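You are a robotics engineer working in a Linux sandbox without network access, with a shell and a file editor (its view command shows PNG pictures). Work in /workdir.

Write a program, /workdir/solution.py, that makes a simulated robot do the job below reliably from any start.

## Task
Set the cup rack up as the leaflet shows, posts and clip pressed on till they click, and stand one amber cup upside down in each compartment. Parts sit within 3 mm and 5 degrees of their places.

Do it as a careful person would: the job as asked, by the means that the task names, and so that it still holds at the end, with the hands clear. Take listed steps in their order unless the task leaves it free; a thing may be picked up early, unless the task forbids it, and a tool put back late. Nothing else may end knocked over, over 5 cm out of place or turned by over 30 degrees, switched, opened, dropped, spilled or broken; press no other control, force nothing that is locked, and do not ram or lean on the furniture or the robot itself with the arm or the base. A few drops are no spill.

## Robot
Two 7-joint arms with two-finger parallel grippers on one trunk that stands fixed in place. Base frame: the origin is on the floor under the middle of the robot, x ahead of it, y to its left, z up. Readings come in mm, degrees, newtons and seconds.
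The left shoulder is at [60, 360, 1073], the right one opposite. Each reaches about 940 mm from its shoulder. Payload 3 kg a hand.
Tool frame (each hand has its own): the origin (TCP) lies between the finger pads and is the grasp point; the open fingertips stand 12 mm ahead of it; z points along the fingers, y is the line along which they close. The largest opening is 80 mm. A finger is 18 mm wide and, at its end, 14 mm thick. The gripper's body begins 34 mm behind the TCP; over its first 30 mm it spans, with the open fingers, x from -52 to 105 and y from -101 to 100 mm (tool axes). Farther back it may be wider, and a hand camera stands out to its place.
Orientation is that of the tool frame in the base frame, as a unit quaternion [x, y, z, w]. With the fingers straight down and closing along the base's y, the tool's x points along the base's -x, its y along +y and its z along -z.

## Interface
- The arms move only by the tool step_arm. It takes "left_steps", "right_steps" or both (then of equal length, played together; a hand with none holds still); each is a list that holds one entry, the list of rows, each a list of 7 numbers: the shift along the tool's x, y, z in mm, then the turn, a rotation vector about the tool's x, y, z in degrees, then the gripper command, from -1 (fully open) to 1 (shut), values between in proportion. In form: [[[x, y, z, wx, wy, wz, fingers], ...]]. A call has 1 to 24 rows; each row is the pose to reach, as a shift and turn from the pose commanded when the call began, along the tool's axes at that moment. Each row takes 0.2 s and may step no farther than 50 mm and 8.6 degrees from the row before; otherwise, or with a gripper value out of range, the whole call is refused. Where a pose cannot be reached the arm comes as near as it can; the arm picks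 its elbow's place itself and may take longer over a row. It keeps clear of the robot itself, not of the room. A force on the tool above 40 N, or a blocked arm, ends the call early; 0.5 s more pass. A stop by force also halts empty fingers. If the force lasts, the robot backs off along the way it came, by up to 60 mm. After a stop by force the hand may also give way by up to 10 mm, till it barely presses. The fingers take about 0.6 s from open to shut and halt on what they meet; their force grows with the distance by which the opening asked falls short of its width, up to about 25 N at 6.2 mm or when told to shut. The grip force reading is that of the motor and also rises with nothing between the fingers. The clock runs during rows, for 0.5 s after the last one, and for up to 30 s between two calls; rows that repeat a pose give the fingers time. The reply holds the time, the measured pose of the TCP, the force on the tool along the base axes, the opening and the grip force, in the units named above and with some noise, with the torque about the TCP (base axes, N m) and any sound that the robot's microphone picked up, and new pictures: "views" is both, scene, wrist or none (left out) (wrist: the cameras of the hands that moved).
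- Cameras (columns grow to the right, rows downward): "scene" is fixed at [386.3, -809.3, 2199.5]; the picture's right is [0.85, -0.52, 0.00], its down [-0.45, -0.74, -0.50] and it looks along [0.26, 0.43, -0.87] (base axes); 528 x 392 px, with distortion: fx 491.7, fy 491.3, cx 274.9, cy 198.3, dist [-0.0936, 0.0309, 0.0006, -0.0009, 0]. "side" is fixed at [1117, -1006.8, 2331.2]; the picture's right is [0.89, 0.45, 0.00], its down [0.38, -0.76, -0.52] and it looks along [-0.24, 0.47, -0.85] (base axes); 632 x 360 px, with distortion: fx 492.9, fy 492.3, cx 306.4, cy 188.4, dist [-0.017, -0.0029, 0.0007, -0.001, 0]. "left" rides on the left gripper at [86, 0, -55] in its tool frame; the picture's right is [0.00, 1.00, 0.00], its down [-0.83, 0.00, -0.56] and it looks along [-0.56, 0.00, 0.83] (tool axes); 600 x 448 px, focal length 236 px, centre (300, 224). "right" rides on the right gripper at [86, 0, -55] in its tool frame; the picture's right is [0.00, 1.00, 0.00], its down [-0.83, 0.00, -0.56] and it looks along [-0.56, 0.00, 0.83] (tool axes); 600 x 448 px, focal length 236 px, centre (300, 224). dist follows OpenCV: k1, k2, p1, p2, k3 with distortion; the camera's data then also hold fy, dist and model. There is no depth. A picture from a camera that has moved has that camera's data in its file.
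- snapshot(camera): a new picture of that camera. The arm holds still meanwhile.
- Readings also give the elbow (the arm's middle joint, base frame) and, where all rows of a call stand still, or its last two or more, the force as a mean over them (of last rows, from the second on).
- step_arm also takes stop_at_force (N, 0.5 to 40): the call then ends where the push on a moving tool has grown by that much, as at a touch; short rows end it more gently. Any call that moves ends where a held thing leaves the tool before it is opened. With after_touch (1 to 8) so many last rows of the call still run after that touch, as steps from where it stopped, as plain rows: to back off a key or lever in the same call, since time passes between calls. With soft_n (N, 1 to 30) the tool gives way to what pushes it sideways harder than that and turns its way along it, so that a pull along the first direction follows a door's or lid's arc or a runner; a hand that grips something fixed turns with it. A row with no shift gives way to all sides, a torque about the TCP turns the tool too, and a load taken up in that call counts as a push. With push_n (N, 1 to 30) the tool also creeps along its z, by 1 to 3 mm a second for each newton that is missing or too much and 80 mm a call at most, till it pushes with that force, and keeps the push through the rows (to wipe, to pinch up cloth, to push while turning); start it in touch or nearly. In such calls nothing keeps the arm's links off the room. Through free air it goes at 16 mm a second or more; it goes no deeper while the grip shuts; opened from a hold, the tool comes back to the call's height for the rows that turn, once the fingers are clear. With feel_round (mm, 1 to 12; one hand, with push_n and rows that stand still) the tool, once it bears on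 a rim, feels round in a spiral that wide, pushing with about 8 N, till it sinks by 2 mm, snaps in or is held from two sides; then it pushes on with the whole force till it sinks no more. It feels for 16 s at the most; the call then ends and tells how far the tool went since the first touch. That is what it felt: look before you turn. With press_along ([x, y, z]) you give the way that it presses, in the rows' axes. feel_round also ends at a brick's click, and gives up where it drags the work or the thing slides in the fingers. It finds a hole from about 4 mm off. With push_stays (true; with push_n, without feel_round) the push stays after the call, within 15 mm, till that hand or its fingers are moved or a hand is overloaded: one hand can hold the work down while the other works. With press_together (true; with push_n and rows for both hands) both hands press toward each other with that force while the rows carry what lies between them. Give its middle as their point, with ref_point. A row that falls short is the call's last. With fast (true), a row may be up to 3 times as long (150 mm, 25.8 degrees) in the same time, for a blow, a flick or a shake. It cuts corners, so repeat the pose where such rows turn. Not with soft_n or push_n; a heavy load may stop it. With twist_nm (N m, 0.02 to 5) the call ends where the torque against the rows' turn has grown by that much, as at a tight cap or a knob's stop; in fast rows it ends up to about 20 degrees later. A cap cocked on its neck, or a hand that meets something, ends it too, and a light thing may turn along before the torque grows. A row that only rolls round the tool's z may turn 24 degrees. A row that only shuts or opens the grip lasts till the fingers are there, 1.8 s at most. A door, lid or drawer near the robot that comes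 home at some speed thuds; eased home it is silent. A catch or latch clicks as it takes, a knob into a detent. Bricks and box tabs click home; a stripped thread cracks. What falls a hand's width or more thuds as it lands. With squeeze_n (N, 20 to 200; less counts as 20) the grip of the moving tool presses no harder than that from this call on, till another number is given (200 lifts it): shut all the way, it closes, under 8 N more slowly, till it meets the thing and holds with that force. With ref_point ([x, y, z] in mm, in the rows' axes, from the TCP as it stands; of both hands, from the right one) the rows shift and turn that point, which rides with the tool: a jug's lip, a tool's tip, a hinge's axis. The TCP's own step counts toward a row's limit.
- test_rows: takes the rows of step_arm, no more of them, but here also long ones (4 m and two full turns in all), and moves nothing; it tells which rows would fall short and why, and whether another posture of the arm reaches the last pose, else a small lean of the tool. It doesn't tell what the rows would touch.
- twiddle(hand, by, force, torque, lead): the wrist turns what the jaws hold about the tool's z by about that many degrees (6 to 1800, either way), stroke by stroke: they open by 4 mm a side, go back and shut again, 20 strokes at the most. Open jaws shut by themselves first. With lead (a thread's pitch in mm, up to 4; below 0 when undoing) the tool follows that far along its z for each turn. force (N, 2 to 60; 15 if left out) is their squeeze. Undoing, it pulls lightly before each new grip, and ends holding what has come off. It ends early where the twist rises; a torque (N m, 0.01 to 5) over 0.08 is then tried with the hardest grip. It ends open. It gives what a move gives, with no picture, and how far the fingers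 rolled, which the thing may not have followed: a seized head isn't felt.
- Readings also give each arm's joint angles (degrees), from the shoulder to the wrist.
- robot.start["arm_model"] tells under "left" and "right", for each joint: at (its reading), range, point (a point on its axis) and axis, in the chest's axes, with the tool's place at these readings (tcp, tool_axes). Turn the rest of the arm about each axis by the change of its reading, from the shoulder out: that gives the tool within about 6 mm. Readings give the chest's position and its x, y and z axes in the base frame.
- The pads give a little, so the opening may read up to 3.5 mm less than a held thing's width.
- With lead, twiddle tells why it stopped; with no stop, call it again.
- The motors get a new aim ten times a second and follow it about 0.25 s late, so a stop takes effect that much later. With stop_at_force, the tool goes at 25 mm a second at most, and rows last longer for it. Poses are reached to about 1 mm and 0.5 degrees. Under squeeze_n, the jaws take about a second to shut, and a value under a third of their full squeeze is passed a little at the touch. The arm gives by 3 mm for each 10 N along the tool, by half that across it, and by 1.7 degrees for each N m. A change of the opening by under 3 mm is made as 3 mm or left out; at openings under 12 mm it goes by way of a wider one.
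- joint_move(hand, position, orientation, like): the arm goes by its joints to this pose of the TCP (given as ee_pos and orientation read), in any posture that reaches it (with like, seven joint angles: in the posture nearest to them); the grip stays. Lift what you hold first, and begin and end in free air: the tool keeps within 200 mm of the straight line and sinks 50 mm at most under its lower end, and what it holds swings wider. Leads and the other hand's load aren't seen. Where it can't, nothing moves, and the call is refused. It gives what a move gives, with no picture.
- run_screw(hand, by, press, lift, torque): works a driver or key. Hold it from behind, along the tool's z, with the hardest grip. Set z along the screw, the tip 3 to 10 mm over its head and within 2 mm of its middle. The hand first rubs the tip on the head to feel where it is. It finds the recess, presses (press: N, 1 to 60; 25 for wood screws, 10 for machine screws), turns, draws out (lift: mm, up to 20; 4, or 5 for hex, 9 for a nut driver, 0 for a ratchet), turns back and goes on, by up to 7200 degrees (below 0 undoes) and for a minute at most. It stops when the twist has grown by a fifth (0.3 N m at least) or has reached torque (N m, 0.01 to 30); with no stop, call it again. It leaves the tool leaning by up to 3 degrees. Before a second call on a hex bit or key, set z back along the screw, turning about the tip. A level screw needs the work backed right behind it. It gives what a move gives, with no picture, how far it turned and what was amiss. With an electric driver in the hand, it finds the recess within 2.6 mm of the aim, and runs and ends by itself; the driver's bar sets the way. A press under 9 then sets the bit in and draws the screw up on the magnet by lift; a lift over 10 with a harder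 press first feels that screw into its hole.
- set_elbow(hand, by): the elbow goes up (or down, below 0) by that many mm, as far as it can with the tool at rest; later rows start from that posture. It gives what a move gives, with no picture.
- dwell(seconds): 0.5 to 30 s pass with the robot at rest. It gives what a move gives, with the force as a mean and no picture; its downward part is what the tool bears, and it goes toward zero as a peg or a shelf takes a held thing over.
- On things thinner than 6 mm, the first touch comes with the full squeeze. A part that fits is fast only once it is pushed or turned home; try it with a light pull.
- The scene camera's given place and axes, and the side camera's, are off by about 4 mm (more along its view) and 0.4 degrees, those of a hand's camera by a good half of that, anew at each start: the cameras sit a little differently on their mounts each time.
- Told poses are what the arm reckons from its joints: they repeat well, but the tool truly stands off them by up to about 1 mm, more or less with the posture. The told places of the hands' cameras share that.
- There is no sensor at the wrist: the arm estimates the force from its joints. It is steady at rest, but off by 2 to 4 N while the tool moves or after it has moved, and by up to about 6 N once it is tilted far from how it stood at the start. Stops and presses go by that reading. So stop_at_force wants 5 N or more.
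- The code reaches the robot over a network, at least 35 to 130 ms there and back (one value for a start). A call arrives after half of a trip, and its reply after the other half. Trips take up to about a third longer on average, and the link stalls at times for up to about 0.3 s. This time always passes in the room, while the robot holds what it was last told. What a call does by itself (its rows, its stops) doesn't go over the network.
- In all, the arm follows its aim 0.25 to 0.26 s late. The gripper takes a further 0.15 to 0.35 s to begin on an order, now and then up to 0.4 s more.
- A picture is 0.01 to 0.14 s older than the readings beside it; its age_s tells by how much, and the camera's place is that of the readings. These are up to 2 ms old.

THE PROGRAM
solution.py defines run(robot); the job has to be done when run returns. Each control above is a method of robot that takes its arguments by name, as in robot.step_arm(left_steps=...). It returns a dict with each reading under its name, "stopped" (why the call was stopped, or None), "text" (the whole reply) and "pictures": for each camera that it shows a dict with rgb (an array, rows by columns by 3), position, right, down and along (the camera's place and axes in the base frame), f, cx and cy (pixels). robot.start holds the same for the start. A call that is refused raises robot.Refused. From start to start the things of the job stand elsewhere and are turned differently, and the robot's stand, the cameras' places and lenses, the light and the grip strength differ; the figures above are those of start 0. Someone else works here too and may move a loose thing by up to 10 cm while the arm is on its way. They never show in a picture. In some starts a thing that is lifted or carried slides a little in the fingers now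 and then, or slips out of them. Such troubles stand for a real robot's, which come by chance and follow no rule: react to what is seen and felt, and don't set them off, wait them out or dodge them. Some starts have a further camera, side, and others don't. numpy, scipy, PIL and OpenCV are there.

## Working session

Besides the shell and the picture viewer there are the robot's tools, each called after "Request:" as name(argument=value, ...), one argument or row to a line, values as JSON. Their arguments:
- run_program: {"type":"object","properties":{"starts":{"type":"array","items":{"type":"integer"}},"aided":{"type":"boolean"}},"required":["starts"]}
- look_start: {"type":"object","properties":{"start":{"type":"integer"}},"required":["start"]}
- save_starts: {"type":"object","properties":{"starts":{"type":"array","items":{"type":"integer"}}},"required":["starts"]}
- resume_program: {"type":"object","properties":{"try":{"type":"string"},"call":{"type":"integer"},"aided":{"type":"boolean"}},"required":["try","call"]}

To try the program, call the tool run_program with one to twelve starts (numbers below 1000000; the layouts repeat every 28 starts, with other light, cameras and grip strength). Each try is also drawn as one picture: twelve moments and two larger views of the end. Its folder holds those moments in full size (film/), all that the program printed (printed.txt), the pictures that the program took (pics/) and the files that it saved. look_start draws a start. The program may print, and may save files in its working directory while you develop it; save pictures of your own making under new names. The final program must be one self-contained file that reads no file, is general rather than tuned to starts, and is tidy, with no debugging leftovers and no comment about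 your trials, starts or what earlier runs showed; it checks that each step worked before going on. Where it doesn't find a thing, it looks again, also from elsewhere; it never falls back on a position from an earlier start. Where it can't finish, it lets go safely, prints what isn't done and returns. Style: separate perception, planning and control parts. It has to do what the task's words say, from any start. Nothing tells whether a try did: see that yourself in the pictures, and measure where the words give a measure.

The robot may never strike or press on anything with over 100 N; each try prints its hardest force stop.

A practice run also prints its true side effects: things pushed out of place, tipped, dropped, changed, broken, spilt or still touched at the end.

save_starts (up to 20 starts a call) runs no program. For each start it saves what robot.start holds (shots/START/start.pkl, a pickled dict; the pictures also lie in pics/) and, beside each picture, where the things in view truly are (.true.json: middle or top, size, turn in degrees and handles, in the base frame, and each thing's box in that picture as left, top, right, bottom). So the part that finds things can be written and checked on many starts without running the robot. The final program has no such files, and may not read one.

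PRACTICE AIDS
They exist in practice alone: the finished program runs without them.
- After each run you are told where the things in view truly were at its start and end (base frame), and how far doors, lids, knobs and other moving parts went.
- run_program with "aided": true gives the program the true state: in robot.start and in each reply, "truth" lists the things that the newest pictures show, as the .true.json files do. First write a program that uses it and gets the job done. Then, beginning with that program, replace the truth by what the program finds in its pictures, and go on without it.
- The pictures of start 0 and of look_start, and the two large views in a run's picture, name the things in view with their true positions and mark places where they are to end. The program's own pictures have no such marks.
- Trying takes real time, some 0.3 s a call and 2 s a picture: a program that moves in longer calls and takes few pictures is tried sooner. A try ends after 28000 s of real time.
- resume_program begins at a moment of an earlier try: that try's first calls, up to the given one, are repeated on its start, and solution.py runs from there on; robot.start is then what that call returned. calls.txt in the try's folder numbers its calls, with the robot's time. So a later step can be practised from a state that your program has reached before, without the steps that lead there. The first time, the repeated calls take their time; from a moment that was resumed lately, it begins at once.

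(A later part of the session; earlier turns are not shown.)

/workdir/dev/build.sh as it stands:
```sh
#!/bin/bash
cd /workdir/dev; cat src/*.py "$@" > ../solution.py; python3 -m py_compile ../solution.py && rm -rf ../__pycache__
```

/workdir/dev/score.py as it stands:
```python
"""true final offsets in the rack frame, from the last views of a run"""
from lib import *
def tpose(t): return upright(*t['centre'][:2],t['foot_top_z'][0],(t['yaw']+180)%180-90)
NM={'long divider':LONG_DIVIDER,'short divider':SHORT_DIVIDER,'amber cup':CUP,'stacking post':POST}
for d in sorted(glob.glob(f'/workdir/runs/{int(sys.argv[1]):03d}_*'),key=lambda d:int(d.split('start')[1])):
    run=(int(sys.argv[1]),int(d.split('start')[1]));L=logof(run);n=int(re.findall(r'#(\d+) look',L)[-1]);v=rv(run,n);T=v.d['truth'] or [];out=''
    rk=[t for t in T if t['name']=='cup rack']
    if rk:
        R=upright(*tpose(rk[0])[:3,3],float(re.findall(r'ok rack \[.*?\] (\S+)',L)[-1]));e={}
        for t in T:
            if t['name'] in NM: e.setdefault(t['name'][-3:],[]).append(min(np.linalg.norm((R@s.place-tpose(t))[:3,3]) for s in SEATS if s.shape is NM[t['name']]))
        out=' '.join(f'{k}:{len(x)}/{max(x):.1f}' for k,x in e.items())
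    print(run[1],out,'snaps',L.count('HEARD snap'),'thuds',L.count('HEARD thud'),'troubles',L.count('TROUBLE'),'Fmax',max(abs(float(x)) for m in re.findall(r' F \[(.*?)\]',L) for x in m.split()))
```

Request:
run_program(
  starts=[42,64,65,66,67,68,69,70,71,72,73,84],
  aided=true,
)

```text
start 42: the program ran to its end; ended at 878 s after 430 calls; force stops 0; side effects: none; picture: runs/017_start42/film.png
truly, at the start (base frame, mm): cup rack middle [785.0, -117.0, 771.0], turned -87.0 degrees; long divider middle [774.0, 226.0, 770.0], turned -103.0 degrees; long divider middle [821.0, 215.0, 770.0], turned -103.0 degrees; short divider middle [868.0, 205.0, 770.0], turned -103.0 degrees; short divider middle [915.0, 194.0, 770.0], turned -103.0 degrees; amber cup middle [865.0, -335.0, 796.0], turned -94.0 degrees; amber cup middle [859.0, -419.0, 796.0], turned -94.0 degrees; amber cup middle [853.0, -503.0, 796.0], turned -94.0 degrees; amber cup middle [785.0, -330.0, 796.0], turned -94.0 degrees; amber cup middle [779.0, -413.0, 796.0], turned -94.0 degrees; amber cup middle [773.0, -497.0, 796.0], turned -94.0 degrees; amber cup middle [705.0, -324.0, 796.0], turned -94.0 degrees; amber cup middle [699.0, -408.0, 796.0], turned -94.0 degrees; amber cup middle [693.0, -491.0, 796.0], turned -94.0 degrees; stacking post middle [738.0, 348.0, 778.0], turned -103.0 degrees; stacking post middle [727.0, 300.0, 778.0], turned -103.0 degrees
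truly, at the end (base frame, mm): cup rack middle [724.0, -124.0, 771.0], turned -90.0 degrees; long divider middle [688.0, -124.0, 768.0], turned -90.0 degrees; long divider middle [761.0, -124.0, 768.0], turned -90.0 degrees; short divider middle [725.0, -167.0, 768.0], turned 180.0 degrees; short divider middle [725.0, -80.0, 768.0], turned -180.0 degrees; amber cup middle [650.0, -37.0, 792.0], turned -64.0 degrees; amber cup middle [652.0, -123.0, 792.0], turned -61.0 degrees; amber cup middle [651.0, -210.0, 792.0], turned -61.0 degrees; amber cup middle [797.0, -37.0, 792.0], turned -75.0 degrees; amber cup middle [724.0, -37.0, 792.0], turned -27.0 degrees; amber cup middle [724.0, -211.0, 792.0], turned -106.0 degrees; amber cup middle [797.0, -124.0, 792.0], turned -94.0 degrees; amber cup middle [798.0, -210.0, 792.0], turned -34.0 degrees; amber cup middle [725.0, -123.0, 792.0], turned -49.0 degrees; stacking post middle [619.0, -249.0, 821.0], turned -149.0 degrees; stacking post middle [619.0, 1.0, 821.0], turned -165.0 degrees
drawing the rack near: the rack is not where it was
far right cup: the load slipped in the right hand
far right cup: the load slipped in the right hand
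middle right cup: the load slipped in the right hand
middle right cup: the load slipped in the right hand
The rack is set up and filled.
calls 430 wall 1152

start 64: the program ran to its end; ended at 656 s after 335 calls; force stops 0; side effects: none; picture: runs/017_start64/film.png
truly, at the start (base frame, mm): cup rack middle [801.0, -123.0, 771.0], turned -86.0 degrees; long divider middle [743.0, 185.0, 770.0], turned -92.0 degrees; long divider middle [791.0, 184.0, 770.0], turned -92.0 degrees; short divider middle [839.0, 182.0, 770.0], turned -92.0 degrees; short divider middle [887.0, 180.0, 770.0], turned -92.0 degrees; amber cup middle [855.0, -336.0, 796.0], turned -90.0 degrees; amber cup middle [855.0, -420.0, 796.0], turned -90.0 degrees; amber cup middle [855.0, -504.0, 796.0], turned -90.0 degrees; amber cup middle [775.0, -336.0, 796.0], turned -90.0 degrees; amber cup middle [775.0, -420.0, 796.0], turned -90.0 degrees; amber cup middle [775.0, -504.0, 796.0], turned -90.0 degrees; amber cup middle [695.0, -336.0, 796.0], turned -90.0 degrees; amber cup middle [695.0, -420.0, 796.0], turned -90.0 degrees; amber cup middle [695.0, -504.0, 796.0], turned -90.0 degrees; stacking post middle [685.0, 299.0, 778.0], turned -92.0 degrees; stacking post middle [683.0, 249.0, 778.0], turned -92.0 degrees
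truly, at the end (base frame, mm): cup rack middle [800.0, -123.0, 771.0], turned -90.0 degrees; long divider middle [837.0, -123.0, 768.0], turned -90.0 degrees; long divider middle [764.0, -123.0, 768.0], turned -90.0 degrees; short divider middle [800.0, -166.0, 768.0], turned 180.0 degrees; short divider middle [801.0, -80.0, 768.0], turned 0.0 degrees; amber cup middle [727.0, -35.0, 792.0], turned -60.0 degrees; amber cup middle [728.0, -123.0, 792.0], turned -45.0 degrees; amber cup middle [728.0, -210.0, 792.0], turned -60.0 degrees; amber cup middle [874.0, -36.0, 792.0], turned -91.0 degrees; amber cup middle [874.0, -209.0, 792.0], turned -31.0 degrees; amber cup middle [801.0, -209.0, 792.0], turned -105.0 degrees; amber cup middle [874.0, -123.0, 792.0], turned -91.0 degrees; amber cup middle [801.0, -37.0, 792.0], turned -30.0 degrees; amber cup middle [801.0, -123.0, 792.0], turned -45.0 degrees; stacking post middle [695.0, -248.0, 821.0], turned -135.0 degrees; stacking post middle [696.0, 2.0, 821.0], turned -75.0 degrees
The rack is set up and filled.
calls 335 wall 963

start 65: the program ran to its end; ended at 655 s after 342 calls; force stops 0; side effects: none; picture: runs/017_start65/film.png
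truly, at the start (base frame, mm): cup rack middle [813.0, -128.0, 771.0], turned -83.0 degrees; long divider middle [731.0, 194.0, 770.0], turned -80.0 degrees; long divider middle [778.0, 203.0, 770.0], turned -80.0 degrees; short divider middle [826.0, 211.0, 770.0], turned -80.0 degrees; short divider middle [873.0, 219.0, 770.0], turned -80.0 degrees; amber cup middle [855.0, -336.0, 796.0], turned -90.0 degrees; amber cup middle [855.0, -420.0, 796.0], turned -90.0 degrees; amber cup middle [855.0, -504.0, 796.0], turned -90.0 degrees; amber cup middle [775.0, -336.0, 796.0], turned -90.0 degrees; amber cup middle [775.0, -420.0, 796.0], turned -90.0 degrees; amber cup middle [775.0, -504.0, 796.0], turned -90.0 degrees; amber cup middle [695.0, -336.0, 796.0], turned -90.0 degrees; amber cup middle [695.0, -420.0, 796.0], turned -90.0 degrees; amber cup middle [695.0, -504.0, 796.0], turned -90.0 degrees; stacking post middle [651.0, 294.0, 778.0], turned -80.0 degrees; stacking post middle [659.0, 245.0, 778.0], turned -80.0 degrees
truly, at the end (base frame, mm): cup rack middle [812.0, -122.0, 771.0], turned -90.0 degrees; long divider middle [848.0, -123.0, 768.0], turned -90.0 degrees; long divider middle [775.0, -122.0, 768.0], turned -90.0 degrees; short divider middle [811.0, -166.0, 768.0], turned 180.0 degrees; short divider middle [812.0, -80.0, 768.0], turned 0.0 degrees; amber cup middle [739.0, -35.0, 792.0], turned -61.0 degrees; amber cup middle [739.0, -122.0, 792.0], turned -45.0 degrees; amber cup middle [738.0, -207.0, 792.0], turned -61.0 degrees; amber cup middle [886.0, -36.0, 792.0], turned -91.0 degrees; amber cup middle [884.0, -210.0, 792.0], turned -31.0 degrees; amber cup middle [811.0, -209.0, 792.0], turned -76.0 degrees; amber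 cup middle [885.0, -123.0, 792.0], turned -91.0 degrees; amber cup middle [812.0, -36.0, 792.0], turned -31.0 degrees; amber cup middle [811.0, -124.0, 792.0], turned -46.0 degrees; stacking post middle [706.0, -247.0, 821.0], turned -121.0 degrees; stacking post middle [708.0, 3.0, 821.0], turned -76.0 degrees
The rack is set up and filled.
calls 342 wall 949

start 66: the program ran to its end; ended at 659 s after 340 calls; force stops 1, the hardest at 40 N; side effects: none; picture: runs/017_start66/film.png
truly, at the start (base frame, mm): cup rack middle [792.0, -129.0, 771.0], turned -98.0 degrees; long divider middle [732.0, 181.0, 770.0], turned -89.0 degrees; long divider middle [780.0, 181.0, 770.0], turned -89.0 degrees; short divider middle [828.0, 182.0, 770.0], turned -89.0 degrees; short divider middle [876.0, 183.0, 770.0], turned -89.0 degrees; amber cup middle [857.0, -341.0, 796.0], turned -91.0 degrees; amber cup middle [856.0, -425.0, 796.0], turned -91.0 degrees; amber cup middle [855.0, -509.0, 796.0], turned -91.0 degrees; amber cup middle [777.0, -339.0, 796.0], turned -91.0 degrees; amber cup middle [776.0, -423.0, 796.0], turned -91.0 degrees; amber cup middle [775.0, -507.0, 796.0], turned -91.0 degrees; amber cup middle [697.0, -338.0, 796.0], turned -91.0 degrees; amber cup middle [696.0, -422.0, 796.0], turned -91.0 degrees; amber cup middle [695.0, -506.0, 796.0], turned -91.0 degrees; stacking post middle [669.0, 292.0, 778.0], turned -89.0 degrees; stacking post middle [670.0, 242.0, 778.0], turned -89.0 degrees
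truly, at the end (base frame, mm): cup rack middle [790.0, -123.0, 771.0], turned -89.0 degrees; long divider middle [826.0, -123.0, 768.0], turned -89.0 degrees; long divider middle [754.0, -124.0, 768.0], turned -89.0 degrees; short divider middle [791.0, -166.0, 768.0], turned -179.0 degrees; short divider middle [790.0, -80.0, 768.0], turned 1.0 degrees; amber cup middle [716.0, -37.0, 792.0], turned -60.0 degrees; amber cup middle [718.0, -124.0, 792.0], turned -60.0 degrees; amber cup middle [717.0, -210.0, 792.0], turned -60.0 degrees; amber cup middle [863.0, -35.0, 792.0], turned -105.0 degrees; amber cup middle [865.0, -209.0, 792.0], turned -30.0 degrees; amber cup middle [791.0, -209.0, 792.0], turned -105.0 degrees; amber cup middle [864.0, -122.0, 792.0], turned -90.0 degrees; amber cup middle [789.0, -36.0, 792.0], turned -44.0 degrees; amber cup middle [789.0, -123.0, 792.0], turned -45.0 degrees; stacking post middle [686.0, -249.0, 821.0], turned -135.0 degrees; stacking post middle [684.0, 1.0, 821.0], turned -74.0 degrees
The rack is set up and filled.
calls 340 wall 943

start 67: the program ran to its end; ended at 648 s after 331 calls; force stops 0; side effects: none; picture: runs/017_start67/film.png
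truly, at the start (base frame, mm): cup rack middle [795.0, -126.0, 771.0], turned -91.0 degrees; long divider middle [731.0, 215.0, 770.0], turned -83.0 degrees; long divider middle [779.0, 220.0, 770.0], turned -83.0 degrees; short divider middle [827.0, 226.0, 770.0], turned -83.0 degrees; short divider middle [874.0, 231.0, 770.0], turned -83.0 degrees; amber cup middle [855.0, -336.0, 796.0], turned -90.0 degrees; amber cup middle [855.0, -420.0, 796.0], turned -90.0 degrees; amber cup middle [855.0, -504.0, 796.0], turned -90.0 degrees; amber cup middle [775.0, -336.0, 796.0], turned -90.0 degrees; amber cup middle [775.0, -420.0, 796.0], turned -90.0 degrees; amber cup middle [775.0, -504.0, 796.0], turned -90.0 degrees; amber cup middle [695.0, -336.0, 796.0], turned -90.0 degrees; amber cup middle [695.0, -420.0, 796.0], turned -90.0 degrees; amber cup middle [695.0, -504.0, 796.0], turned -90.0 degrees; stacking post middle [657.0, 319.0, 778.0], turned -83.0 degrees; stacking post middle [663.0, 269.0, 778.0], turned -83.0 degrees
truly, at the end (base frame, mm): cup rack middle [794.0, -124.0, 771.0], turned -90.0 degrees; long divider middle [831.0, -124.0, 768.0], turned -90.0 degrees; long divider middle [758.0, -124.0, 768.0], turned -90.0 degrees; short divider middle [794.0, -167.0, 768.0], turned -180.0 degrees; short divider middle [794.0, -81.0, 768.0], turned 0.0 degrees; amber cup middle [721.0, -38.0, 792.0], turned -59.0 degrees; amber cup middle [722.0, -124.0, 792.0], turned -60.0 degrees; amber cup middle [721.0, -211.0, 792.0], turned -60.0 degrees; amber cup middle [868.0, -37.0, 792.0], turned -105.0 degrees; amber cup middle [868.0, -210.0, 792.0], turned -30.0 degrees; amber cup middle [795.0, -211.0, 792.0], turned -90.0 degrees; amber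 cup middle [868.0, -124.0, 792.0], turned -90.0 degrees; amber cup middle [794.0, -37.0, 792.0], turned -30.0 degrees; amber cup middle [795.0, -124.0, 792.0], turned -45.0 degrees; stacking post middle [689.0, -249.0, 821.0], turned -135.0 degrees; stacking post middle [689.0, 1.0, 821.0], turned -75.0 degrees
The rack is set up and filled.
calls 331 wall 948

start 68: the program ran to its end; ended at 692 s after 367 calls; force stops 0; side effects: none; picture: runs/017_start68/film.png
truly, at the start (base frame, mm): cup rack middle [762.0, -115.0, 771.0], turned -87.0 degrees; long divider middle [750.0, 207.0, 770.0], turned -95.0 degrees; long divider middle [798.0, 203.0, 770.0], turned -95.0 degrees; short divider middle [846.0, 198.0, 770.0], turned -95.0 degrees; short divider middle [893.0, 194.0, 770.0], turned -95.0 degrees; amber cup middle [855.0, -336.0, 796.0], turned -90.0 degrees; amber cup middle [855.0, -420.0, 796.0], turned -90.0 degrees; amber cup middle [855.0, -504.0, 796.0], turned -90.0 degrees; amber cup middle [775.0, -336.0, 796.0], turned -90.0 degrees; amber cup middle [775.0, -420.0, 796.0], turned -90.0 degrees; amber cup middle [775.0, -504.0, 796.0], turned -90.0 degrees; amber cup middle [695.0, -336.0, 796.0], turned -90.0 degrees; amber cup middle [695.0, -420.0, 796.0], turned -90.0 degrees; amber cup middle [695.0, -504.0, 796.0], turned -90.0 degrees; stacking post middle [699.0, 325.0, 778.0], turned -95.0 degrees; stacking post middle [694.0, 275.0, 778.0], turned -95.0 degrees
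truly, at the end (base frame, mm): cup rack middle [696.0, -121.0, 771.0], turned -89.0 degrees; long divider middle [660.0, -121.0, 768.0], turned -89.0 degrees; long divider middle [732.0, -120.0, 768.0], turned -89.0 degrees; short divider middle [696.0, -164.0, 768.0], turned -180.0 degrees; short divider middle [695.0, -77.0, 768.0], turned 1.0 degrees; amber cup middle [623.0, -34.0, 792.0], turned -60.0 degrees; amber cup middle [622.0, -121.0, 792.0], turned -45.0 degrees; amber cup middle [624.0, -208.0, 792.0], turned -60.0 degrees; amber cup middle [768.0, -33.0, 792.0], turned -90.0 degrees; amber cup middle [770.0, -206.0, 792.0], turned -30.0 degrees; amber cup middle [697.0, -207.0, 792.0], turned -105.0 degrees; amber cup middle [769.0, -119.0, 792.0], turned -90.0 degrees; amber cup middle [694.0, -34.0, 792.0], turned -30.0 degrees; amber cup middle [696.0, -121.0, 792.0], turned -45.0 degrees; stacking post middle [592.0, -247.0, 821.0], turned -146.0 degrees; stacking post middle [590.0, 3.0, 821.0], turned -165.0 degrees
drawing the rack near: the rack is not where it was
near long divider: the load slipped in the left hand
The rack is set up and filled.
calls 367 wall 968

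start 69: the program ran to its end; ended at 666 s after 340 calls; force stops 0; side effects: none; picture: runs/017_start69/film.png
truly, at the start (base frame, mm): cup rack middle [789.0, -124.0, 771.0], turned -98.0 degrees; long divider middle [755.0, 187.0, 770.0], turned -92.0 degrees; long divider middle [803.0, 185.0, 770.0], turned -92.0 degrees; short divider middle [851.0, 184.0, 770.0], turned -92.0 degrees; short divider middle [899.0, 182.0, 770.0], turned -92.0 degrees; amber cup middle [855.0, -336.0, 796.0], turned -90.0 degrees; amber cup middle [855.0, -420.0, 796.0], turned -90.0 degrees; amber cup middle [855.0, -504.0, 796.0], turned -90.0 degrees; amber cup middle [775.0, -336.0, 796.0], turned -90.0 degrees; amber cup middle [775.0, -420.0, 796.0], turned -90.0 degrees; amber cup middle [775.0, -504.0, 796.0], turned -90.0 degrees; amber cup middle [695.0, -336.0, 796.0], turned -90.0 degrees; amber cup middle [695.0, -420.0, 796.0], turned -90.0 degrees; amber cup middle [695.0, -504.0, 796.0], turned -90.0 degrees; stacking post middle [697.0, 301.0, 778.0], turned -92.0 degrees; stacking post middle [695.0, 251.0, 778.0], turned -92.0 degrees
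truly, at the end (base frame, mm): cup rack middle [788.0, -123.0, 771.0], turned -90.0 degrees; long divider middle [824.0, -123.0, 768.0], turned -90.0 degrees; long divider middle [752.0, -122.0, 768.0], turned -90.0 degrees; short divider middle [788.0, -166.0, 768.0], turned 180.0 degrees; short divider middle [788.0, -79.0, 768.0], turned 0.0 degrees; amber cup middle [715.0, -35.0, 792.0], turned -62.0 degrees; amber cup middle [715.0, -122.0, 792.0], turned -45.0 degrees; amber cup middle [715.0, -210.0, 792.0], turned -60.0 degrees; amber cup middle [862.0, -37.0, 792.0], turned -90.0 degrees; amber cup middle [861.0, -210.0, 792.0], turned -30.0 degrees; amber cup middle [788.0, -209.0, 792.0], turned -105.0 degrees; amber cup middle [860.0, -123.0, 792.0], turned -88.0 degrees; amber cup middle [788.0, -36.0, 792.0], turned -30.0 degrees; amber cup middle [788.0, -123.0, 792.0], turned -45.0 degrees; stacking post middle [682.0, -248.0, 821.0], turned -135.0 degrees; stacking post middle [683.0, 2.0, 821.0], turned -76.0 degrees
The rack is set up and filled.
calls 340 wall 955

start 70: the program ran to its end; ended at 681 s after 347 calls; force stops 0; side effects: none; picture: runs/017_start70/film.png
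truly, at the start (base frame, mm): cup rack middle [785.0, -117.0, 771.0], turned -87.0 degrees; long divider middle [774.0, 226.0, 770.0], turned -103.0 degrees; long divider middle [821.0, 215.0, 770.0], turned -103.0 degrees; short divider middle [868.0, 205.0, 770.0], turned -103.0 degrees; short divider middle [915.0, 194.0, 770.0], turned -103.0 degrees; amber cup middle [865.0, -335.0, 796.0], turned -94.0 degrees; amber cup middle [859.0, -419.0, 796.0], turned -94.0 degrees; amber cup middle [853.0, -503.0, 796.0], turned -94.0 degrees; amber cup middle [785.0, -330.0, 796.0], turned -94.0 degrees; amber cup middle [779.0, -413.0, 796.0], turned -94.0 degrees; amber cup middle [773.0, -497.0, 796.0], turned -94.0 degrees; amber cup middle [705.0, -324.0, 796.0], turned -94.0 degrees; amber cup middle [699.0, -408.0, 796.0], turned -94.0 degrees; amber cup middle [693.0, -491.0, 796.0], turned -94.0 degrees; stacking post middle [738.0, 348.0, 778.0], turned -103.0 degrees; stacking post middle [727.0, 300.0, 778.0], turned -103.0 degrees
truly, at the end (base frame, mm): cup rack middle [785.0, -127.0, 771.0], turned -90.0 degrees; long divider middle [748.0, -127.0, 768.0], turned -90.0 degrees; long divider middle [821.0, -127.0, 768.0], turned -90.0 degrees; short divider middle [785.0, -170.0, 768.0], turned -180.0 degrees; short divider middle [785.0, -84.0, 768.0], turned -180.0 degrees; amber cup middle [711.0, -40.0, 792.0], turned -64.0 degrees; amber cup middle [712.0, -127.0, 792.0], turned -34.0 degrees; amber cup middle [712.0, -214.0, 792.0], turned -64.0 degrees; amber cup middle [859.0, -40.0, 792.0], turned -94.0 degrees; amber cup middle [858.0, -214.0, 792.0], turned -35.0 degrees; amber cup middle [785.0, -213.0, 792.0], turned -109.0 degrees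; amber cup middle [859.0, -127.0, 792.0], turned -94.0 degrees; amber cup middle [784.0, -40.0, 792.0], turned -94.0 degrees; amber cup middle [784.0, -127.0, 792.0], turned -48.0 degrees; stacking post middle [680.0, -252.0, 821.0], turned -150.0 degrees; stacking post middle [680.0, -2.0, 821.0], turned -165.0 degrees
The rack is set up and filled.
calls 347 wall 981

start 71: the program ran to its end; ended at 645 s after 336 calls; force stops 0; side effects: none; picture: runs/017_start71/film.png
truly, at the start (base frame, mm): cup rack middle [758.0, -131.0, 771.0], turned -90.0 degrees; long divider middle [749.0, 197.0, 770.0], turned -93.0 degrees; long divider middle [797.0, 195.0, 770.0], turned -93.0 degrees; short divider middle [845.0, 192.0, 770.0], turned -93.0 degrees; short divider middle [893.0, 190.0, 770.0], turned -93.0 degrees; amber cup middle [859.0, -345.0, 796.0], turned -95.0 degrees; amber cup middle [852.0, -429.0, 796.0], turned -95.0 degrees; amber cup middle [844.0, -512.0, 796.0], turned -95.0 degrees; amber cup middle [779.0, -338.0, 796.0], turned -95.0 degrees; amber cup middle [772.0, -421.0, 796.0], turned -95.0 degrees; amber cup middle [764.0, -505.0, 796.0], turned -95.0 degrees; amber cup middle [700.0, -331.0, 796.0], turned -95.0 degrees; amber cup middle [692.0, -414.0, 796.0], turned -95.0 degrees; amber cup middle [685.0, -498.0, 796.0], turned -95.0 degrees; stacking post middle [693.0, 312.0, 778.0], turned -93.0 degrees; stacking post middle [690.0, 262.0, 778.0], turned -93.0 degrees
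truly, at the end (base frame, mm): cup rack middle [756.0, -122.0, 771.0], turned -90.0 degrees; long divider middle [720.0, -122.0, 768.0], turned -90.0 degrees; long divider middle [793.0, -122.0, 768.0], turned -90.0 degrees; short divider middle [756.0, -165.0, 768.0], turned 180.0 degrees; short divider middle [757.0, -79.0, 768.0], turned 0.0 degrees; amber cup middle [683.0, -34.0, 792.0], turned -65.0 degrees; amber cup middle [683.0, -122.0, 792.0], turned -50.0 degrees; amber cup middle [683.0, -208.0, 792.0], turned -65.0 degrees; amber cup middle [831.0, -36.0, 792.0], turned -80.0 degrees; amber cup middle [829.0, -209.0, 792.0], turned -36.0 degrees; amber cup middle [757.0, -209.0, 792.0], turned -110.0 degrees; amber cup middle [830.0, -123.0, 792.0], turned -96.0 degrees; amber cup middle [757.0, -35.0, 792.0], turned -50.0 degrees; amber cup middle [758.0, -122.0, 792.0], turned -50.0 degrees; stacking post middle [651.0, -247.0, 821.0], turned -135.0 degrees; stacking post middle [652.0, 3.0, 821.0], turned -75.0 degrees
The rack is set up and filled.
calls 336 wall 932

start 72: the program ran to its end; ended at 769 s after 397 calls; force stops 0; side effects: none; picture: runs/017_start72/film.png
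truly, at the start (base frame, mm): cup rack middle [802.0, -130.0, 771.0], turned -98.0 degrees; long divider middle [739.0, 221.0, 770.0], turned -89.0 degrees; long divider middle [787.0, 222.0, 770.0], turned -89.0 degrees; short divider middle [835.0, 224.0, 770.0], turned -89.0 degrees; short divider middle [883.0, 225.0, 770.0], turned -89.0 degrees; amber cup middle [855.0, -336.0, 796.0], turned -90.0 degrees; amber cup middle [855.0, -420.0, 796.0], turned -90.0 degrees; amber cup middle [855.0, -504.0, 796.0], turned -90.0 degrees; amber cup middle [775.0, -336.0, 796.0], turned -90.0 degrees; amber cup middle [775.0, -420.0, 796.0], turned -90.0 degrees; amber cup middle [775.0, -504.0, 796.0], turned -90.0 degrees; amber cup middle [695.0, -336.0, 796.0], turned -90.0 degrees; amber cup middle [695.0, -420.0, 796.0], turned -90.0 degrees; amber cup middle [695.0, -504.0, 796.0], turned -90.0 degrees; stacking post middle [675.0, 332.0, 778.0], turned -89.0 degrees; stacking post middle [676.0, 282.0, 778.0], turned -89.0 degrees
truly, at the end (base frame, mm): cup rack middle [800.0, -123.0, 771.0], turned -89.0 degrees; long divider middle [764.0, -123.0, 768.0], turned -90.0 degrees; long divider middle [837.0, -123.0, 768.0], turned -90.0 degrees; short divider middle [800.0, -166.0, 768.0], turned -180.0 degrees; short divider middle [800.0, -80.0, 768.0], turned 1.0 degrees; amber cup middle [726.0, -37.0, 792.0], turned -59.0 degrees; amber cup middle [728.0, -123.0, 792.0], turned -80.0 degrees; amber cup middle [729.0, -211.0, 792.0], turned -59.0 degrees; amber cup middle [873.0, -36.0, 792.0], turned -90.0 degrees; amber cup middle [875.0, -208.0, 792.0], turned -59.0 degrees; amber cup middle [802.0, -210.0, 792.0], turned -104.0 degrees; amber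 cup middle [875.0, -123.0, 792.0], turned -89.0 degrees; amber cup middle [799.0, -36.0, 792.0], turned -59.0 degrees; amber cup middle [801.0, -123.0, 792.0], turned -44.0 degrees; stacking post middle [696.0, -249.0, 821.0], turned -158.0 degrees; stacking post middle [694.0, 1.0, 821.0], turned -74.0 degrees
near right post: the load slipped in the left hand
near left cup: the cup is not where it was
near middle cup: the load slipped in the right hand
The rack is set up and filled.
calls 397 wall 1066

start 73: the program ran to its end; ended at 661 s after 335 calls; force stops 0; side effects: none; picture: runs/017_start73/film.png
truly, at the start (base frame, mm): cup rack middle [765.0, -127.0, 771.0], turned -92.0 degrees; long divider middle [733.0, 168.0, 770.0], turned -89.0 degrees; long divider middle [781.0, 169.0, 770.0], turned -89.0 degrees; short divider middle [829.0, 170.0, 770.0], turned -89.0 degrees; short divider middle [877.0, 170.0, 770.0], turned -89.0 degrees; amber cup middle [855.0, -336.0, 796.0], turned -90.0 degrees; amber cup middle [855.0, -420.0, 796.0], turned -90.0 degrees; amber cup middle [855.0, -504.0, 796.0], turned -90.0 degrees; amber cup middle [775.0, -336.0, 796.0], turned -90.0 degrees; amber cup middle [775.0, -420.0, 796.0], turned -90.0 degrees; amber cup middle [775.0, -504.0, 796.0], turned -90.0 degrees; amber cup middle [695.0, -336.0, 796.0], turned -90.0 degrees; amber cup middle [695.0, -420.0, 796.0], turned -90.0 degrees; amber cup middle [695.0, -504.0, 796.0], turned -90.0 degrees; stacking post middle [669.0, 279.0, 778.0], turned -89.0 degrees; stacking post middle [670.0, 229.0, 778.0], turned -89.0 degrees
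truly, at the end (base frame, mm): cup rack middle [764.0, -123.0, 771.0], turned -90.0 degrees; long divider middle [800.0, -123.0, 768.0], turned -90.0 degrees; long divider middle [727.0, -124.0, 768.0], turned -90.0 degrees; short divider middle [764.0, -166.0, 768.0], turned -180.0 degrees; short divider middle [763.0, -80.0, 768.0], turned 1.0 degrees; amber cup middle [691.0, -36.0, 792.0], turned -74.0 degrees; amber cup middle [691.0, -124.0, 792.0], turned -59.0 degrees; amber cup middle [692.0, -210.0, 792.0], turned -59.0 degrees; amber cup middle [837.0, -35.0, 792.0], turned -89.0 degrees; amber cup middle [837.0, -208.0, 792.0], turned -60.0 degrees; amber cup middle [763.0, -209.0, 792.0], turned -104.0 degrees; amber cup middle [836.0, -123.0, 792.0], turned -89.0 degrees; amber cup middle [763.0, -36.0, 792.0], turned -29.0 degrees; amber cup middle [764.0, -123.0, 792.0], turned -44.0 degrees; stacking post middle [660.0, -248.0, 821.0], turned -135.0 degrees; stacking post middle [658.0, 2.0, 821.0], turned -75.0 degrees
The rack is set up and filled.
calls 335 wall 934

start 84: the program ran to its end; ended at 649 s after 344 calls; force stops 0; side effects: none; picture: runs/017_start84/film.png
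truly, at the start (base frame, mm): cup rack middle [769.0, -125.0, 771.0], turned -96.0 degrees; long divider middle [739.0, 183.0, 770.0], turned -91.0 degrees; long divider middle [787.0, 183.0, 770.0], turned -91.0 degrees; short divider middle [835.0, 182.0, 770.0], turned -91.0 degrees; short divider middle [883.0, 181.0, 770.0], turned -91.0 degrees; amber cup middle [855.0, -336.0, 796.0], turned -90.0 degrees; amber cup middle [855.0, -420.0, 796.0], turned -90.0 degrees; amber cup middle [855.0, -504.0, 796.0], turned -90.0 degrees; amber cup middle [775.0, -336.0, 796.0], turned -90.0 degrees; amber cup middle [775.0, -420.0, 796.0], turned -90.0 degrees; amber cup middle [775.0, -504.0, 796.0], turned -90.0 degrees; amber cup middle [695.0, -336.0, 796.0], turned -90.0 degrees; amber cup middle [695.0, -420.0, 796.0], turned -90.0 degrees; amber cup middle [695.0, -504.0, 796.0], turned -90.0 degrees; stacking post middle [679.0, 296.0, 778.0], turned -91.0 degrees; stacking post middle [678.0, 246.0, 778.0], turned -91.0 degrees
truly, at the end (base frame, mm): cup rack middle [768.0, -124.0, 771.0], turned -90.0 degrees; long divider middle [805.0, -123.0, 768.0], turned -90.0 degrees; long divider middle [732.0, -123.0, 768.0], turned -90.0 degrees; short divider middle [768.0, -166.0, 768.0], turned -180.0 degrees; short divider middle [768.0, -80.0, 768.0], turned 0.0 degrees; amber cup middle [695.0, -37.0, 792.0], turned -75.0 degrees; amber cup middle [695.0, -124.0, 792.0], turned -60.0 degrees; amber cup middle [696.0, -210.0, 792.0], turned -60.0 degrees; amber cup middle [841.0, -36.0, 792.0], turned -90.0 degrees; amber cup middle [842.0, -210.0, 792.0], turned -60.0 degrees; amber cup middle [769.0, -210.0, 792.0], turned -105.0 degrees; amber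 cup middle [842.0, -124.0, 792.0], turned -90.0 degrees; amber cup middle [768.0, -37.0, 792.0], turned -30.0 degrees; amber cup middle [769.0, -123.0, 792.0], turned -44.0 degrees; stacking post middle [663.0, -249.0, 821.0], turned -135.0 degrees; stacking post middle [663.0, 1.0, 821.0], turned -76.0 degrees
The rack is set up and filled.
calls 344 wall 963
```

```bash
cd /workdir/dev; cp -r src old/src_017; python3 score.py 17; grep -n "^#" ../runs/017_start66/log.txt | grep -v "look\|as much as was asked" | awk 'length>115' | cut -c1-260; grep -c "centre/feel" ../runs/017_*/log.txt | cut -d: -f2 | tr '\n' ' '; grep -h -B6 -A9 "centre/feel" ../runs/017_*/log.txt | grep "sits\|OFF" | awk '{printf "%s%s%s%s%s ", $1,$5,$6,",",$7}' | cut -c1-1500
```

```text
42 der:4/1.6 cup:9/1.7 ost:2/0.9 snaps 5 thuds 1 troubles 5 Fmax 21.4
64 der:4/0.7 cup:9/2.0 ost:2/1.1 snaps 5 thuds 0 troubles 0 Fmax 24.9
65 der:4/1.1 cup:9/2.2 ost:2/1.4 snaps 5 thuds 0 troubles 0 Fmax 24.7
66 der:4/0.7 cup:9/1.2 ost:2/0.3 snaps 5 thuds 0 troubles 0 Fmax 23.5
67 der:4/0.7 cup:9/1.3 ost:2/0.6 snaps 5 thuds 0 troubles 0 Fmax 23.5
68 der:4/1.2 cup:9/1.5 ost:2/0.1 snaps 5 thuds 0 troubles 2 Fmax 23.3
69 der:4/1.0 cup:9/1.3 ost:2/0.9 snaps 5 thuds 0 troubles 0 Fmax 19.5
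70 der:4/0.7 cup:9/1.3 ost:2/0.6 snaps 5 thuds 0 troubles 0 Fmax 24.4
71 der:4/0.7 cup:9/2.0 ost:2/1.1 snaps 5 thuds 0 troubles 0 Fmax 22.8
72 der:4/0.8 cup:9/2.1 ost:2/0.6 snaps 5 thuds 0 troubles 3 Fmax 21.8
73 der:4/0.9 cup:9/2.1 ost:2/1.4 snaps 5 thuds 0 troubles 0 Fmax 21.7
84 der:4/1.2 cup:9/1.4 ost:2/0.6 snaps 5 thuds 0 troubles 0 Fmax 20.5
212:#122 t238 w344 grip/open L [669.9 193.1 798. ] g 17.6 F [1.5 1.4 4.3] j 3 36 11  1 (left hand): the force on the tool passed its limit at 40 N (the readings are from after the stop)
0 0 0 0 0 0 1 0 0 0 0 0 sits[-3.5-0.2,-0. OFF[-3.5-0.2,-0. sits[-0.1-0.1,0. 
```

```bash
cd /workdir/dev; sed -n 203,218p ../runs/017_start66/log.txt | cut -c1-150; grep -h -B2 "insert/rise" ../runs/017_*/log.txt | grep -c "insert/rise"
```

```text
    ok rack [ 696.  -123.2  739.8] 0.6 d [ 0.9 -0.2 -0.2  0.1  0.   0.2] s 0.58 925 c 1.0 0.38
    ok rack [ 695.5 -122.4  739.8] 0.4 d [ 0.5  0.6 -0.2  0.1  0.1  0.1] s 0.42 1882 c 0.93 0.69
    ok post [ 802.8 -247.   790.1] -29.6 d [ 0.4  0.5 -0.3 -0.  -0.  -0. ] s 0.42 151 c 1.0 1.0
   plan left cost 5.15 lean 15.92 roll -35.06 -4.1 spare 213.52 37.21 cpu 0.03
#119 t234 w339 take/go L [667.3 192.  848. ] g 33.5 F [-0.1  1.1  3.7] j 3 29 11  
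#120 look L fetch/take
    ok tray [768.3 181.  739.5] -0.3 d [-0.3  1.1 -0.4  0.   0.3  0.1] s 0.44 618 c 1.0 0.74
    ok post [669.3 192.7 747.8] -0.3 d [ 1.  -0.8 -0.2  0.  -0.  -0. ] s 0.43 87 c 1.0 1.0
#121 t237 w343 lower_fingers/feel L [669.7 193.1 797.7] g 33.5 F [-2.4 -1.8  2.2] j 3 36 11  
#122 t238 w344 grip/open L [669.9 193.1 798. ] g 17.6 F [1.5 1.4 4.3] j 3 36 11  1 (left hand): the force on the tool passed its limit at 40 N (the re
#123 t240 w347 fetch/rise L [669.2 193.  823.5] g 17.0 F [-0.2  2.5  3.6] j 3 32 11  
== far left post
#124 t244 w353 attempt/go L [799.6   2.9 861.9] g 17.0 F [-0.7  2.1  2.4] j 25 57 0  
#125 t247 w357 stand_by/go R [ 784.8 -215.6  973.1] g 79.9 F [0.3 0.1 2.2] j -13 40 25  
#126 look L insert/both_views
#127 look R insert/both_views
3
```

```bash
cd /workdir/dev; ./build.sh; cp ../solution.py old/solution_017_clean.py; ./build.sh devlog.py drop.py
```

```text
(no output)
```

Request:
run_program(
  starts=[36,37,40,41,85,86],
  aided=true,
)

```text
start 36: the program ran to its end; ended at 754 s after 330 calls; force stops 0; side effects: none; picture: runs/018_start36/film.png
truly, at the start (base frame, mm): cup rack middle [801.0, -123.0, 771.0], turned -86.0 degrees; long divider middle [743.0, 185.0, 770.0], turned -92.0 degrees; long divider middle [791.0, 184.0, 770.0], turned -92.0 degrees; short divider middle [839.0, 182.0, 770.0], turned -92.0 degrees; short divider middle [887.0, 180.0, 770.0], turned -92.0 degrees; amber cup middle [855.0, -336.0, 796.0], turned -90.0 degrees; amber cup middle [855.0, -420.0, 796.0], turned -90.0 degrees; amber cup middle [855.0, -504.0, 796.0], turned -90.0 degrees; amber cup middle [775.0, -336.0, 796.0], turned -90.0 degrees; amber cup middle [775.0, -420.0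, 796.0], turned -90.0 degrees; amber cup middle [775.0, -504.0, 796.0], turned -90.0 degrees; amber cup middle [695.0, -336.0, 796.0], turned -90.0 degrees; amber cup middle [695.0, -420.0, 796.0], turned -90.0 degrees; amber cup middle [695.0, -504.0, 796.0], turned -90.0 degrees; stacking post middle [685.0, 299.0, 778.0], turned -92.0 degrees; stacking post middle [683.0, 249.0, 778.0], turned -92.0 degrees
truly, at the end (base frame, mm): cup rack middle [800.0, -123.0, 771.0], turned -91.0 degrees; long divider middle [836.0, -124.0, 768.0], turned -91.0 degrees; long divider middle [764.0, -122.0, 768.0], turned 89.0 degrees; short divider middle [799.0, -166.0, 768.0], turned 179.0 degrees; short divider middle [801.0, -80.0, 768.0], turned -1.0 degrees; amber cup middle [855.0, -336.0, 796.0], turned -90.0 degrees; amber cup middle [855.0, -420.0, 796.0], turned -90.0 degrees; amber cup middle [855.0, -504.0, 796.0], turned -90.0 degrees; amber cup middle [775.0, -336.0, 796.0], turned -90.0 degrees; amber cup middle [775.0, -420.0, 796.0], turned -90.0 degrees; amber cup middle [775.0, -504.0, 796.0], turned -90.0 degrees; amber cup middle [695.0, -336.0, 796.0], turned -90.0 degrees; amber cup middle [695.0, -420.0, 796.0], turned -90.0 degrees; amber cup middle [695.0, -504.0, 796.0], turned -90.0 degrees; stacking post middle [697.0, 4.0, 821.0], turned -121.0 degrees; stacking post middle [907.0, 0.0, 821.0], turned -77.0 degrees
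near long divider: the load slipped in the left hand
near long divider: the long divider is not where it was
far right post: the load slipped in the right hand
near right post: no post is in sight and within reach
near right post: no post is in sight and within reach
near right post: no post is in sight and within reach
near right post: no post is in sight and within reach
near right post: no post is in sight and within reach
near right post: no post is in sight and within reach
Not done: near right post; clip; far left cup; far middle cup; far right cup; middle left cup; middle middle cup; middle right cup; near left cup; near middle cup; near right cup
calls 330 wall 946

start 37: the program ran to its end; ended at 853 s after 410 calls; force stops 0; side effects: none; picture: runs/018_start37/film.png
truly, at the start (base frame, mm): cup rack middle [813.0, -128.0, 771.0], turned -83.0 degrees; long divider middle [731.0, 194.0, 770.0], turned -80.0 degrees; long divider middle [778.0, 203.0, 770.0], turned -80.0 degrees; short divider middle [826.0, 211.0, 770.0], turned -80.0 degrees; short divider middle [873.0, 219.0, 770.0], turned -80.0 degrees; amber cup middle [855.0, -336.0, 796.0], turned -90.0 degrees; amber cup middle [855.0, -420.0, 796.0], turned -90.0 degrees; amber cup middle [855.0, -504.0, 796.0], turned -90.0 degrees; amber cup middle [775.0, -336.0, 796.0], turned -90.0 degrees; amber cup middle [775.0, -420.0, 796.0], turned -90.0 degrees; amber cup middle [775.0, -504.0, 796.0], turned -90.0 degrees; amber cup middle [695.0, -336.0, 796.0], turned -90.0 degrees; amber cup middle [695.0, -420.0, 796.0], turned -90.0 degrees; amber cup middle [695.0, -504.0, 796.0], turned -90.0 degrees; stacking post middle [651.0, 294.0, 778.0], turned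 -80.0 degrees; stacking post middle [659.0, 245.0, 778.0], turned -80.0 degrees
truly, at the end (base frame, mm): cup rack middle [811.0, -123.0, 771.0], turned -90.0 degrees; long divider middle [847.0, -123.0, 768.0], turned -90.0 degrees; long divider middle [774.0, -124.0, 768.0], turned -90.0 degrees; short divider middle [811.0, -166.0, 768.0], turned -180.0 degrees; short divider middle [810.0, -80.0, 768.0], turned 0.0 degrees; amber cup middle [737.0, -36.0, 792.0], turned -74.0 degrees; amber cup middle [738.0, -124.0, 792.0], turned -45.0 degrees; amber cup middle [739.0, -210.0, 792.0], turned -60.0 degrees; amber cup middle [883.0, -36.0, 792.0], turned -90.0 degrees; amber cup middle [884.0, -209.0, 792.0], turned -60.0 degrees; amber cup middle [813.0, -210.0, 792.0], turned -105.0 degrees; amber cup middle [884.0, -123.0, 792.0], turned -104.0 degrees; amber cup middle [811.0, -37.0, 792.0], turned -8.0 degrees; amber cup middle [812.0, -123.0, 792.0], turned -65.0 degrees; stacking post middle [707.0, -248.0, 821.0], turned -120.0 degrees; stacking post middle [705.0, 2.0, 821.0], turned -74.0 degrees
near right post: the load slipped in the left hand
middle left cup: the load slipped in the right hand
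middle middle cup: the load slipped in the right hand
The rack is set up and filled.
calls 410 wall 1117

start 40: the program ran to its end; ended at 1556 s after 679 calls; force stops 0; side effects: none; picture: runs/018_start40/film.png
truly, at the start (base frame, mm): cup rack middle [762.0, -115.0, 771.0], turned -87.0 degrees; long divider middle [750.0, 207.0, 770.0], turned -95.0 degrees; long divider middle [798.0, 203.0, 770.0], turned -95.0 degrees; short divider middle [846.0, 198.0, 770.0], turned -95.0 degrees; short divider middle [893.0, 194.0, 770.0], turned -95.0 degrees; amber cup middle [855.0, -336.0, 796.0], turned -90.0 degrees; amber cup middle [855.0, -420.0, 796.0], turned -90.0 degrees; amber cup middle [855.0, -504.0, 796.0], turned -90.0 degrees; amber cup middle [775.0, -336.0, 796.0], turned -90.0 degrees; amber cup middle [775.0, -420.0, 796.0], turned -90.0 degrees; amber cup middle [775.0, -504.0, 796.0], turned -90.0 degrees; amber cup middle [695.0, -336.0, 796.0], turned -90.0 degrees; amber cup middle [695.0, -420.0, 796.0], turned -90.0 degrees; amber cup middle [695.0, -504.0, 796.0], turned -90.0 degrees; stacking post middle [699.0, 325.0, 778.0], turned -95.0 degrees; stacking post middle [694.0, 275.0, 778.0], turned -95.0 degrees
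truly, at the end (base frame, mm): cup rack middle [762.0, -123.0, 771.0], turned -89.0 degrees; long divider middle [726.0, -123.0, 768.0], turned -89.0 degrees; long divider middle [798.0, -122.0, 768.0], turned -89.0 degrees; short divider middle [762.0, -166.0, 768.0], turned -179.0 degrees; short divider middle [761.0, -80.0, 768.0], turned -179.0 degrees; amber cup middle [690.0, -210.0, 792.0], turned -104.0 degrees; amber cup middle [855.0, -420.0, 796.0], turned -90.0 degrees; amber cup middle [855.0, -504.0, 796.0], turned -90.0 degrees; amber cup middle [834.0, -35.0, 792.0], turned -90.0 degrees; amber cup middle [837.0, -209.0, 792.0], turned -59.0 degrees; amber cup middle [687.0, -124.0, 792.0], turned -45.0 degrees; amber cup middle [837.0, -122.0, 792.0], turned -89.0 degrees; amber cup middle [761.0, -209.0, 792.0], turned -144.0 degrees; amber cup middle [687.0, -37.0, 792.0], turned -170.0 degrees; stacking post middle [658.0, -249.0, 821.0], turned -135.0 degrees; stacking post middle [655.0, 1.0, 821.0], turned -137.0 degrees
left short divider: the load slipped in the left hand
near left post: the load slipped in the left hand
far middle cup: the load slipped in the right hand
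far middle cup: the load slipped in the right hand
middle left cup: the load slipped in the right hand
middle left cup: the cup is not where it was
middle left cup: the cup is not where it was
middle left cup: the cup is not where it was
middle left cup: the cup is not where it was
middle left cup: the cup is not where it was
middle middle cup: the cup is not where it was
middle middle cup: the cup is not where it was
middle middle cup: the cup is not where it was
middle middle cup: the cup is not where it was
middle middle cup: the cup is not where it was
middle middle cup: the cup is not where it was
middle right cup: the cup is not where it was
near left cup: the load slipped in the right hand
near left cup: the arms are in each other's way
Not done: middle left cup; middle middle cup
calls 679 wall 1875

start 41: the program ran to its end; ended at 594 s after 268 calls; force stops 0; side effects: none; picture: runs/018_start41/film.png
truly, at the start (base frame, mm): cup rack middle [789.0, -124.0, 771.0], turned -98.0 degrees; long divider middle [755.0, 187.0, 770.0], turned -92.0 degrees; long divider middle [803.0, 185.0, 770.0], turned -92.0 degrees; short divider middle [851.0, 184.0, 770.0], turned -92.0 degrees; short divider middle [899.0, 182.0, 770.0], turned -92.0 degrees; amber cup middle [855.0, -336.0, 796.0], turned -90.0 degrees; amber cup middle [855.0, -420.0, 796.0], turned -90.0 degrees; amber cup middle [855.0, -504.0, 796.0], turned -90.0 degrees; amber cup middle [775.0, -336.0, 796.0], turned -90.0 degrees; amber cup middle [775.0, -420.0, 796.0], turned -90.0 degrees; amber cup middle [775.0, -504.0, 796.0], turned -90.0 degrees; amber cup middle [695.0, -336.0, 796.0], turned -90.0 degrees; amber cup middle [695.0, -420.0, 796.0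], turned -90.0 degrees; amber cup middle [695.0, -504.0, 796.0], turned -90.0 degrees; stacking post middle [697.0, 301.0, 778.0], turned -92.0 degrees; stacking post middle [695.0, 251.0, 778.0], turned -92.0 degrees
truly, at the end (base frame, mm): cup rack middle [787.0, -123.0, 771.0], turned -91.0 degrees; long divider middle [823.0, -123.0, 768.0], turned -90.0 degrees; long divider middle [751.0, -123.0, 768.0], turned -91.0 degrees; short divider middle [787.0, -166.0, 768.0], turned 179.0 degrees; short divider middle [787.0, -80.0, 768.0], turned -1.0 degrees; amber cup middle [855.0, -336.0, 796.0], turned -90.0 degrees; amber cup middle [855.0, -420.0, 796.0], turned -90.0 degrees; amber cup middle [855.0, -504.0, 796.0], turned -90.0 degrees; amber cup middle [775.0, -336.0, 796.0], turned -90.0 degrees; amber cup middle [775.0, -420.0, 796.0], turned -90.0 degrees; amber cup middle [775.0, -504.0, 796.0], turned -90.0 degrees; amber cup middle [695.0, -336.0, 796.0], turned -90.0 degrees; amber cup middle [695.0, -420.0, 796.0], turned -90.0 degrees; amber cup middle [695.0, -504.0, 796.0], turned -90.0 degrees; stacking post middle [684.0, 3.0, 821.0], turned -121.0 degrees; stacking post middle [894.0, 1.0, 821.0], turned -76.0 degrees
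far right post: the load slipped in the right hand
near right post: no post is in sight and within reach
near right post: no post is in sight and within reach
near right post: no post is in sight and within reach
near right post: no post is in sight and within reach
near right post: no post is in sight and within reach
near right post: no post is in sight and within reach
Not done: near right post; clip; far left cup; far middle cup; far right cup; middle left cup; middle middle cup; middle right cup; near left cup; near middle cup; near right cup
calls 268 wall 762

start 85: the program ran to its end; ended at 471 s after 203 calls; force stops 0; side effects: none; picture: runs/018_start85/film.png
truly, at the start (base frame, mm): cup rack middle [799.0, -142.0, 771.0], turned -90.0 degrees; long divider middle [767.0, 209.0, 770.0], turned -106.0 degrees; long divider middle [813.0, 196.0, 770.0], turned -106.0 degrees; short divider middle [860.0, 183.0, 770.0], turned -106.0 degrees; short divider middle [906.0, 170.0, 770.0], turned -106.0 degrees; amber cup middle [855.0, -336.0, 796.0], turned -90.0 degrees; amber cup middle [855.0, -420.0, 796.0], turned -90.0 degrees; amber cup middle [855.0, -504.0, 796.0], turned -90.0 degrees; amber cup middle [775.0, -336.0, 796.0], turned -90.0 degrees; amber cup middle [775.0, -420.0, 796.0], turned -90.0 degrees; amber cup middle [775.0, -504.0, 796.0], turned -90.0 degrees; amber cup middle [695.0, -336.0, 796.0], turned -90.0 degrees; amber cup middle [695.0, -420.0, 796.0], turned -90.0 degrees; amber cup middle [695.0, -504.0, 796.0], turned -90.0 degrees; stacking post middle [739.0, 334.0, 778.0], turned -106.0 degrees; stacking post middle [725.0, 286.0, 778.0], turned -106.0 degrees
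truly, at the end (base frame, mm): cup rack middle [798.0, -125.0, 771.0], turned -90.0 degrees; long divider middle [762.0, -125.0, 768.0], turned -90.0 degrees; long divider middle [835.0, -125.0, 768.0], turned -90.0 degrees; short divider middle [787.0, 47.0, 749.0], turned 172.0 degrees; short divider middle [799.0, -168.0, 768.0], turned -180.0 degrees; amber cup middle [855.0, -336.0, 796.0], turned -90.0 degrees; amber cup middle [855.0, -420.0, 796.0], turned -90.0 degrees; amber cup middle [855.0, -504.0, 796.0], turned -90.0 degrees; amber cup middle [775.0, -336.0, 796.0], turned -90.0 degrees; amber cup middle [775.0, -420.0, 796.0], turned -90.0 degrees; amber cup middle [775.0, -504.0, 796.0], turned -90.0 degrees; amber cup middle [695.0, -336.0, 796.0], turned -90.0 degrees; amber cup middle [695.0, -420.0, 796.0], turned -90.0 degrees; amber cup middle [695.0, -504.0, 796.0], turned -90.0 degrees; stacking post middle [740.0, 331.0, 778.0], turned -107.0 degrees; stacking post middle [725.0, 284.0, 778.0], turned -107.0 degrees
right short divider: the load slipped in the left hand
left short divider: no short divider is in sight and within reach
left short divider: no short divider is in sight and within reach
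left short divider: no short divider is in sight and within reach
left short divider: no short divider is in sight and within reach
left short divider: no short divider is in sight and within reach
left short divider: no short divider is in sight and within reach
Not done: left short divider; far right post; far left post; near left post; near right post; clip; far left cup; far middle cup; far right cup; middle left cup; middle middle cup; middle right cup; near left cup; near middle cup; near right cup
calls 203 wall 615

start 86: the program ran to its end; ended at 438 s after 196 calls; force stops 0; side effects: none; picture: runs/018_start86/film.png
truly, at the start (base frame, mm): cup rack middle [766.0, -137.0, 771.0], turned -87.0 degrees; long divider middle [744.0, 197.0, 770.0], turned -88.0 degrees; long divider middle [792.0, 198.0, 770.0], turned -88.0 degrees; short divider middle [839.0, 200.0, 770.0], turned -88.0 degrees; short divider middle [887.0, 201.0, 770.0], turned -88.0 degrees; amber cup middle [855.0, -336.0, 796.0], turned -90.0 degrees; amber cup middle [855.0, -420.0, 796.0], turned -90.0 degrees; amber cup middle [855.0, -504.0, 796.0], turned -90.0 degrees; amber cup middle [775.0, -336.0, 796.0], turned -90.0 degrees; amber cup middle [775.0, -420.0, 796.0], turned -90.0 degrees; amber cup middle [775.0, -504.0, 796.0], turned -90.0 degrees; amber cup middle [695.0, -336.0, 796.0], turned -90.0 degrees; amber cup middle [695.0, -420.0, 796.0], turned -90.0 degrees; amber cup middle [695.0, -504.0, 796.0], turned -90.0 degrees; stacking post middle [678.0, 307.0, 778.0], turned -88.0 degrees; stacking post middle [680.0, 257.0, 778.0], turned -88.0 degrees
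truly, at the end (base frame, mm): cup rack middle [766.0, -123.0, 771.0], turned -90.0 degrees; long divider middle [730.0, -123.0, 768.0], turned -90.0 degrees; long divider middle [802.0, -123.0, 768.0], turned -90.0 degrees; short divider middle [766.0, -166.0, 768.0], turned 180.0 degrees; short divider middle [798.0, 56.0, 750.0], turned -9.0 degrees; amber cup middle [855.0, -336.0, 796.0], turned -90.0 degrees; amber cup middle [855.0, -420.0, 796.0], turned -90.0 degrees; amber cup middle [855.0, -504.0, 796.0], turned -90.0 degrees; amber cup middle [775.0, -336.0, 796.0], turned -90.0 degrees; amber cup middle [775.0, -420.0, 796.0], turned -90.0 degrees; amber cup middle [775.0, -504.0, 796.0], turned -90.0 degrees; amber cup middle [695.0, -336.0, 796.0], turned -90.0 degrees; amber cup middle [695.0, -420.0, 796.0], turned -90.0 degrees; amber cup middle [695.0, -504.0, 796.0], turned -90.0 degrees; stacking post middle [679.0, 305.0, 778.0], turned -90.0 degrees; stacking post middle [679.0, 255.0, 778.0], turned -90.0 degrees
left short divider: the load slipped in the left hand
left short divider: no short divider is in sight and within reach
left short divider: no short divider is in sight and within reach
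left short divider: no short divider is in sight and within reach
left short divider: no short divider is in sight and within reach
left short divider: no short divider is in sight and within reach
Not done: left short divider; far right post; far left post; near left post; near right post; clip; far left cup; far middle cup; far right cup; middle left cup; middle middle cup; middle right cup; near left cup; near middle cup; near right cup
calls 196 wall 573
```

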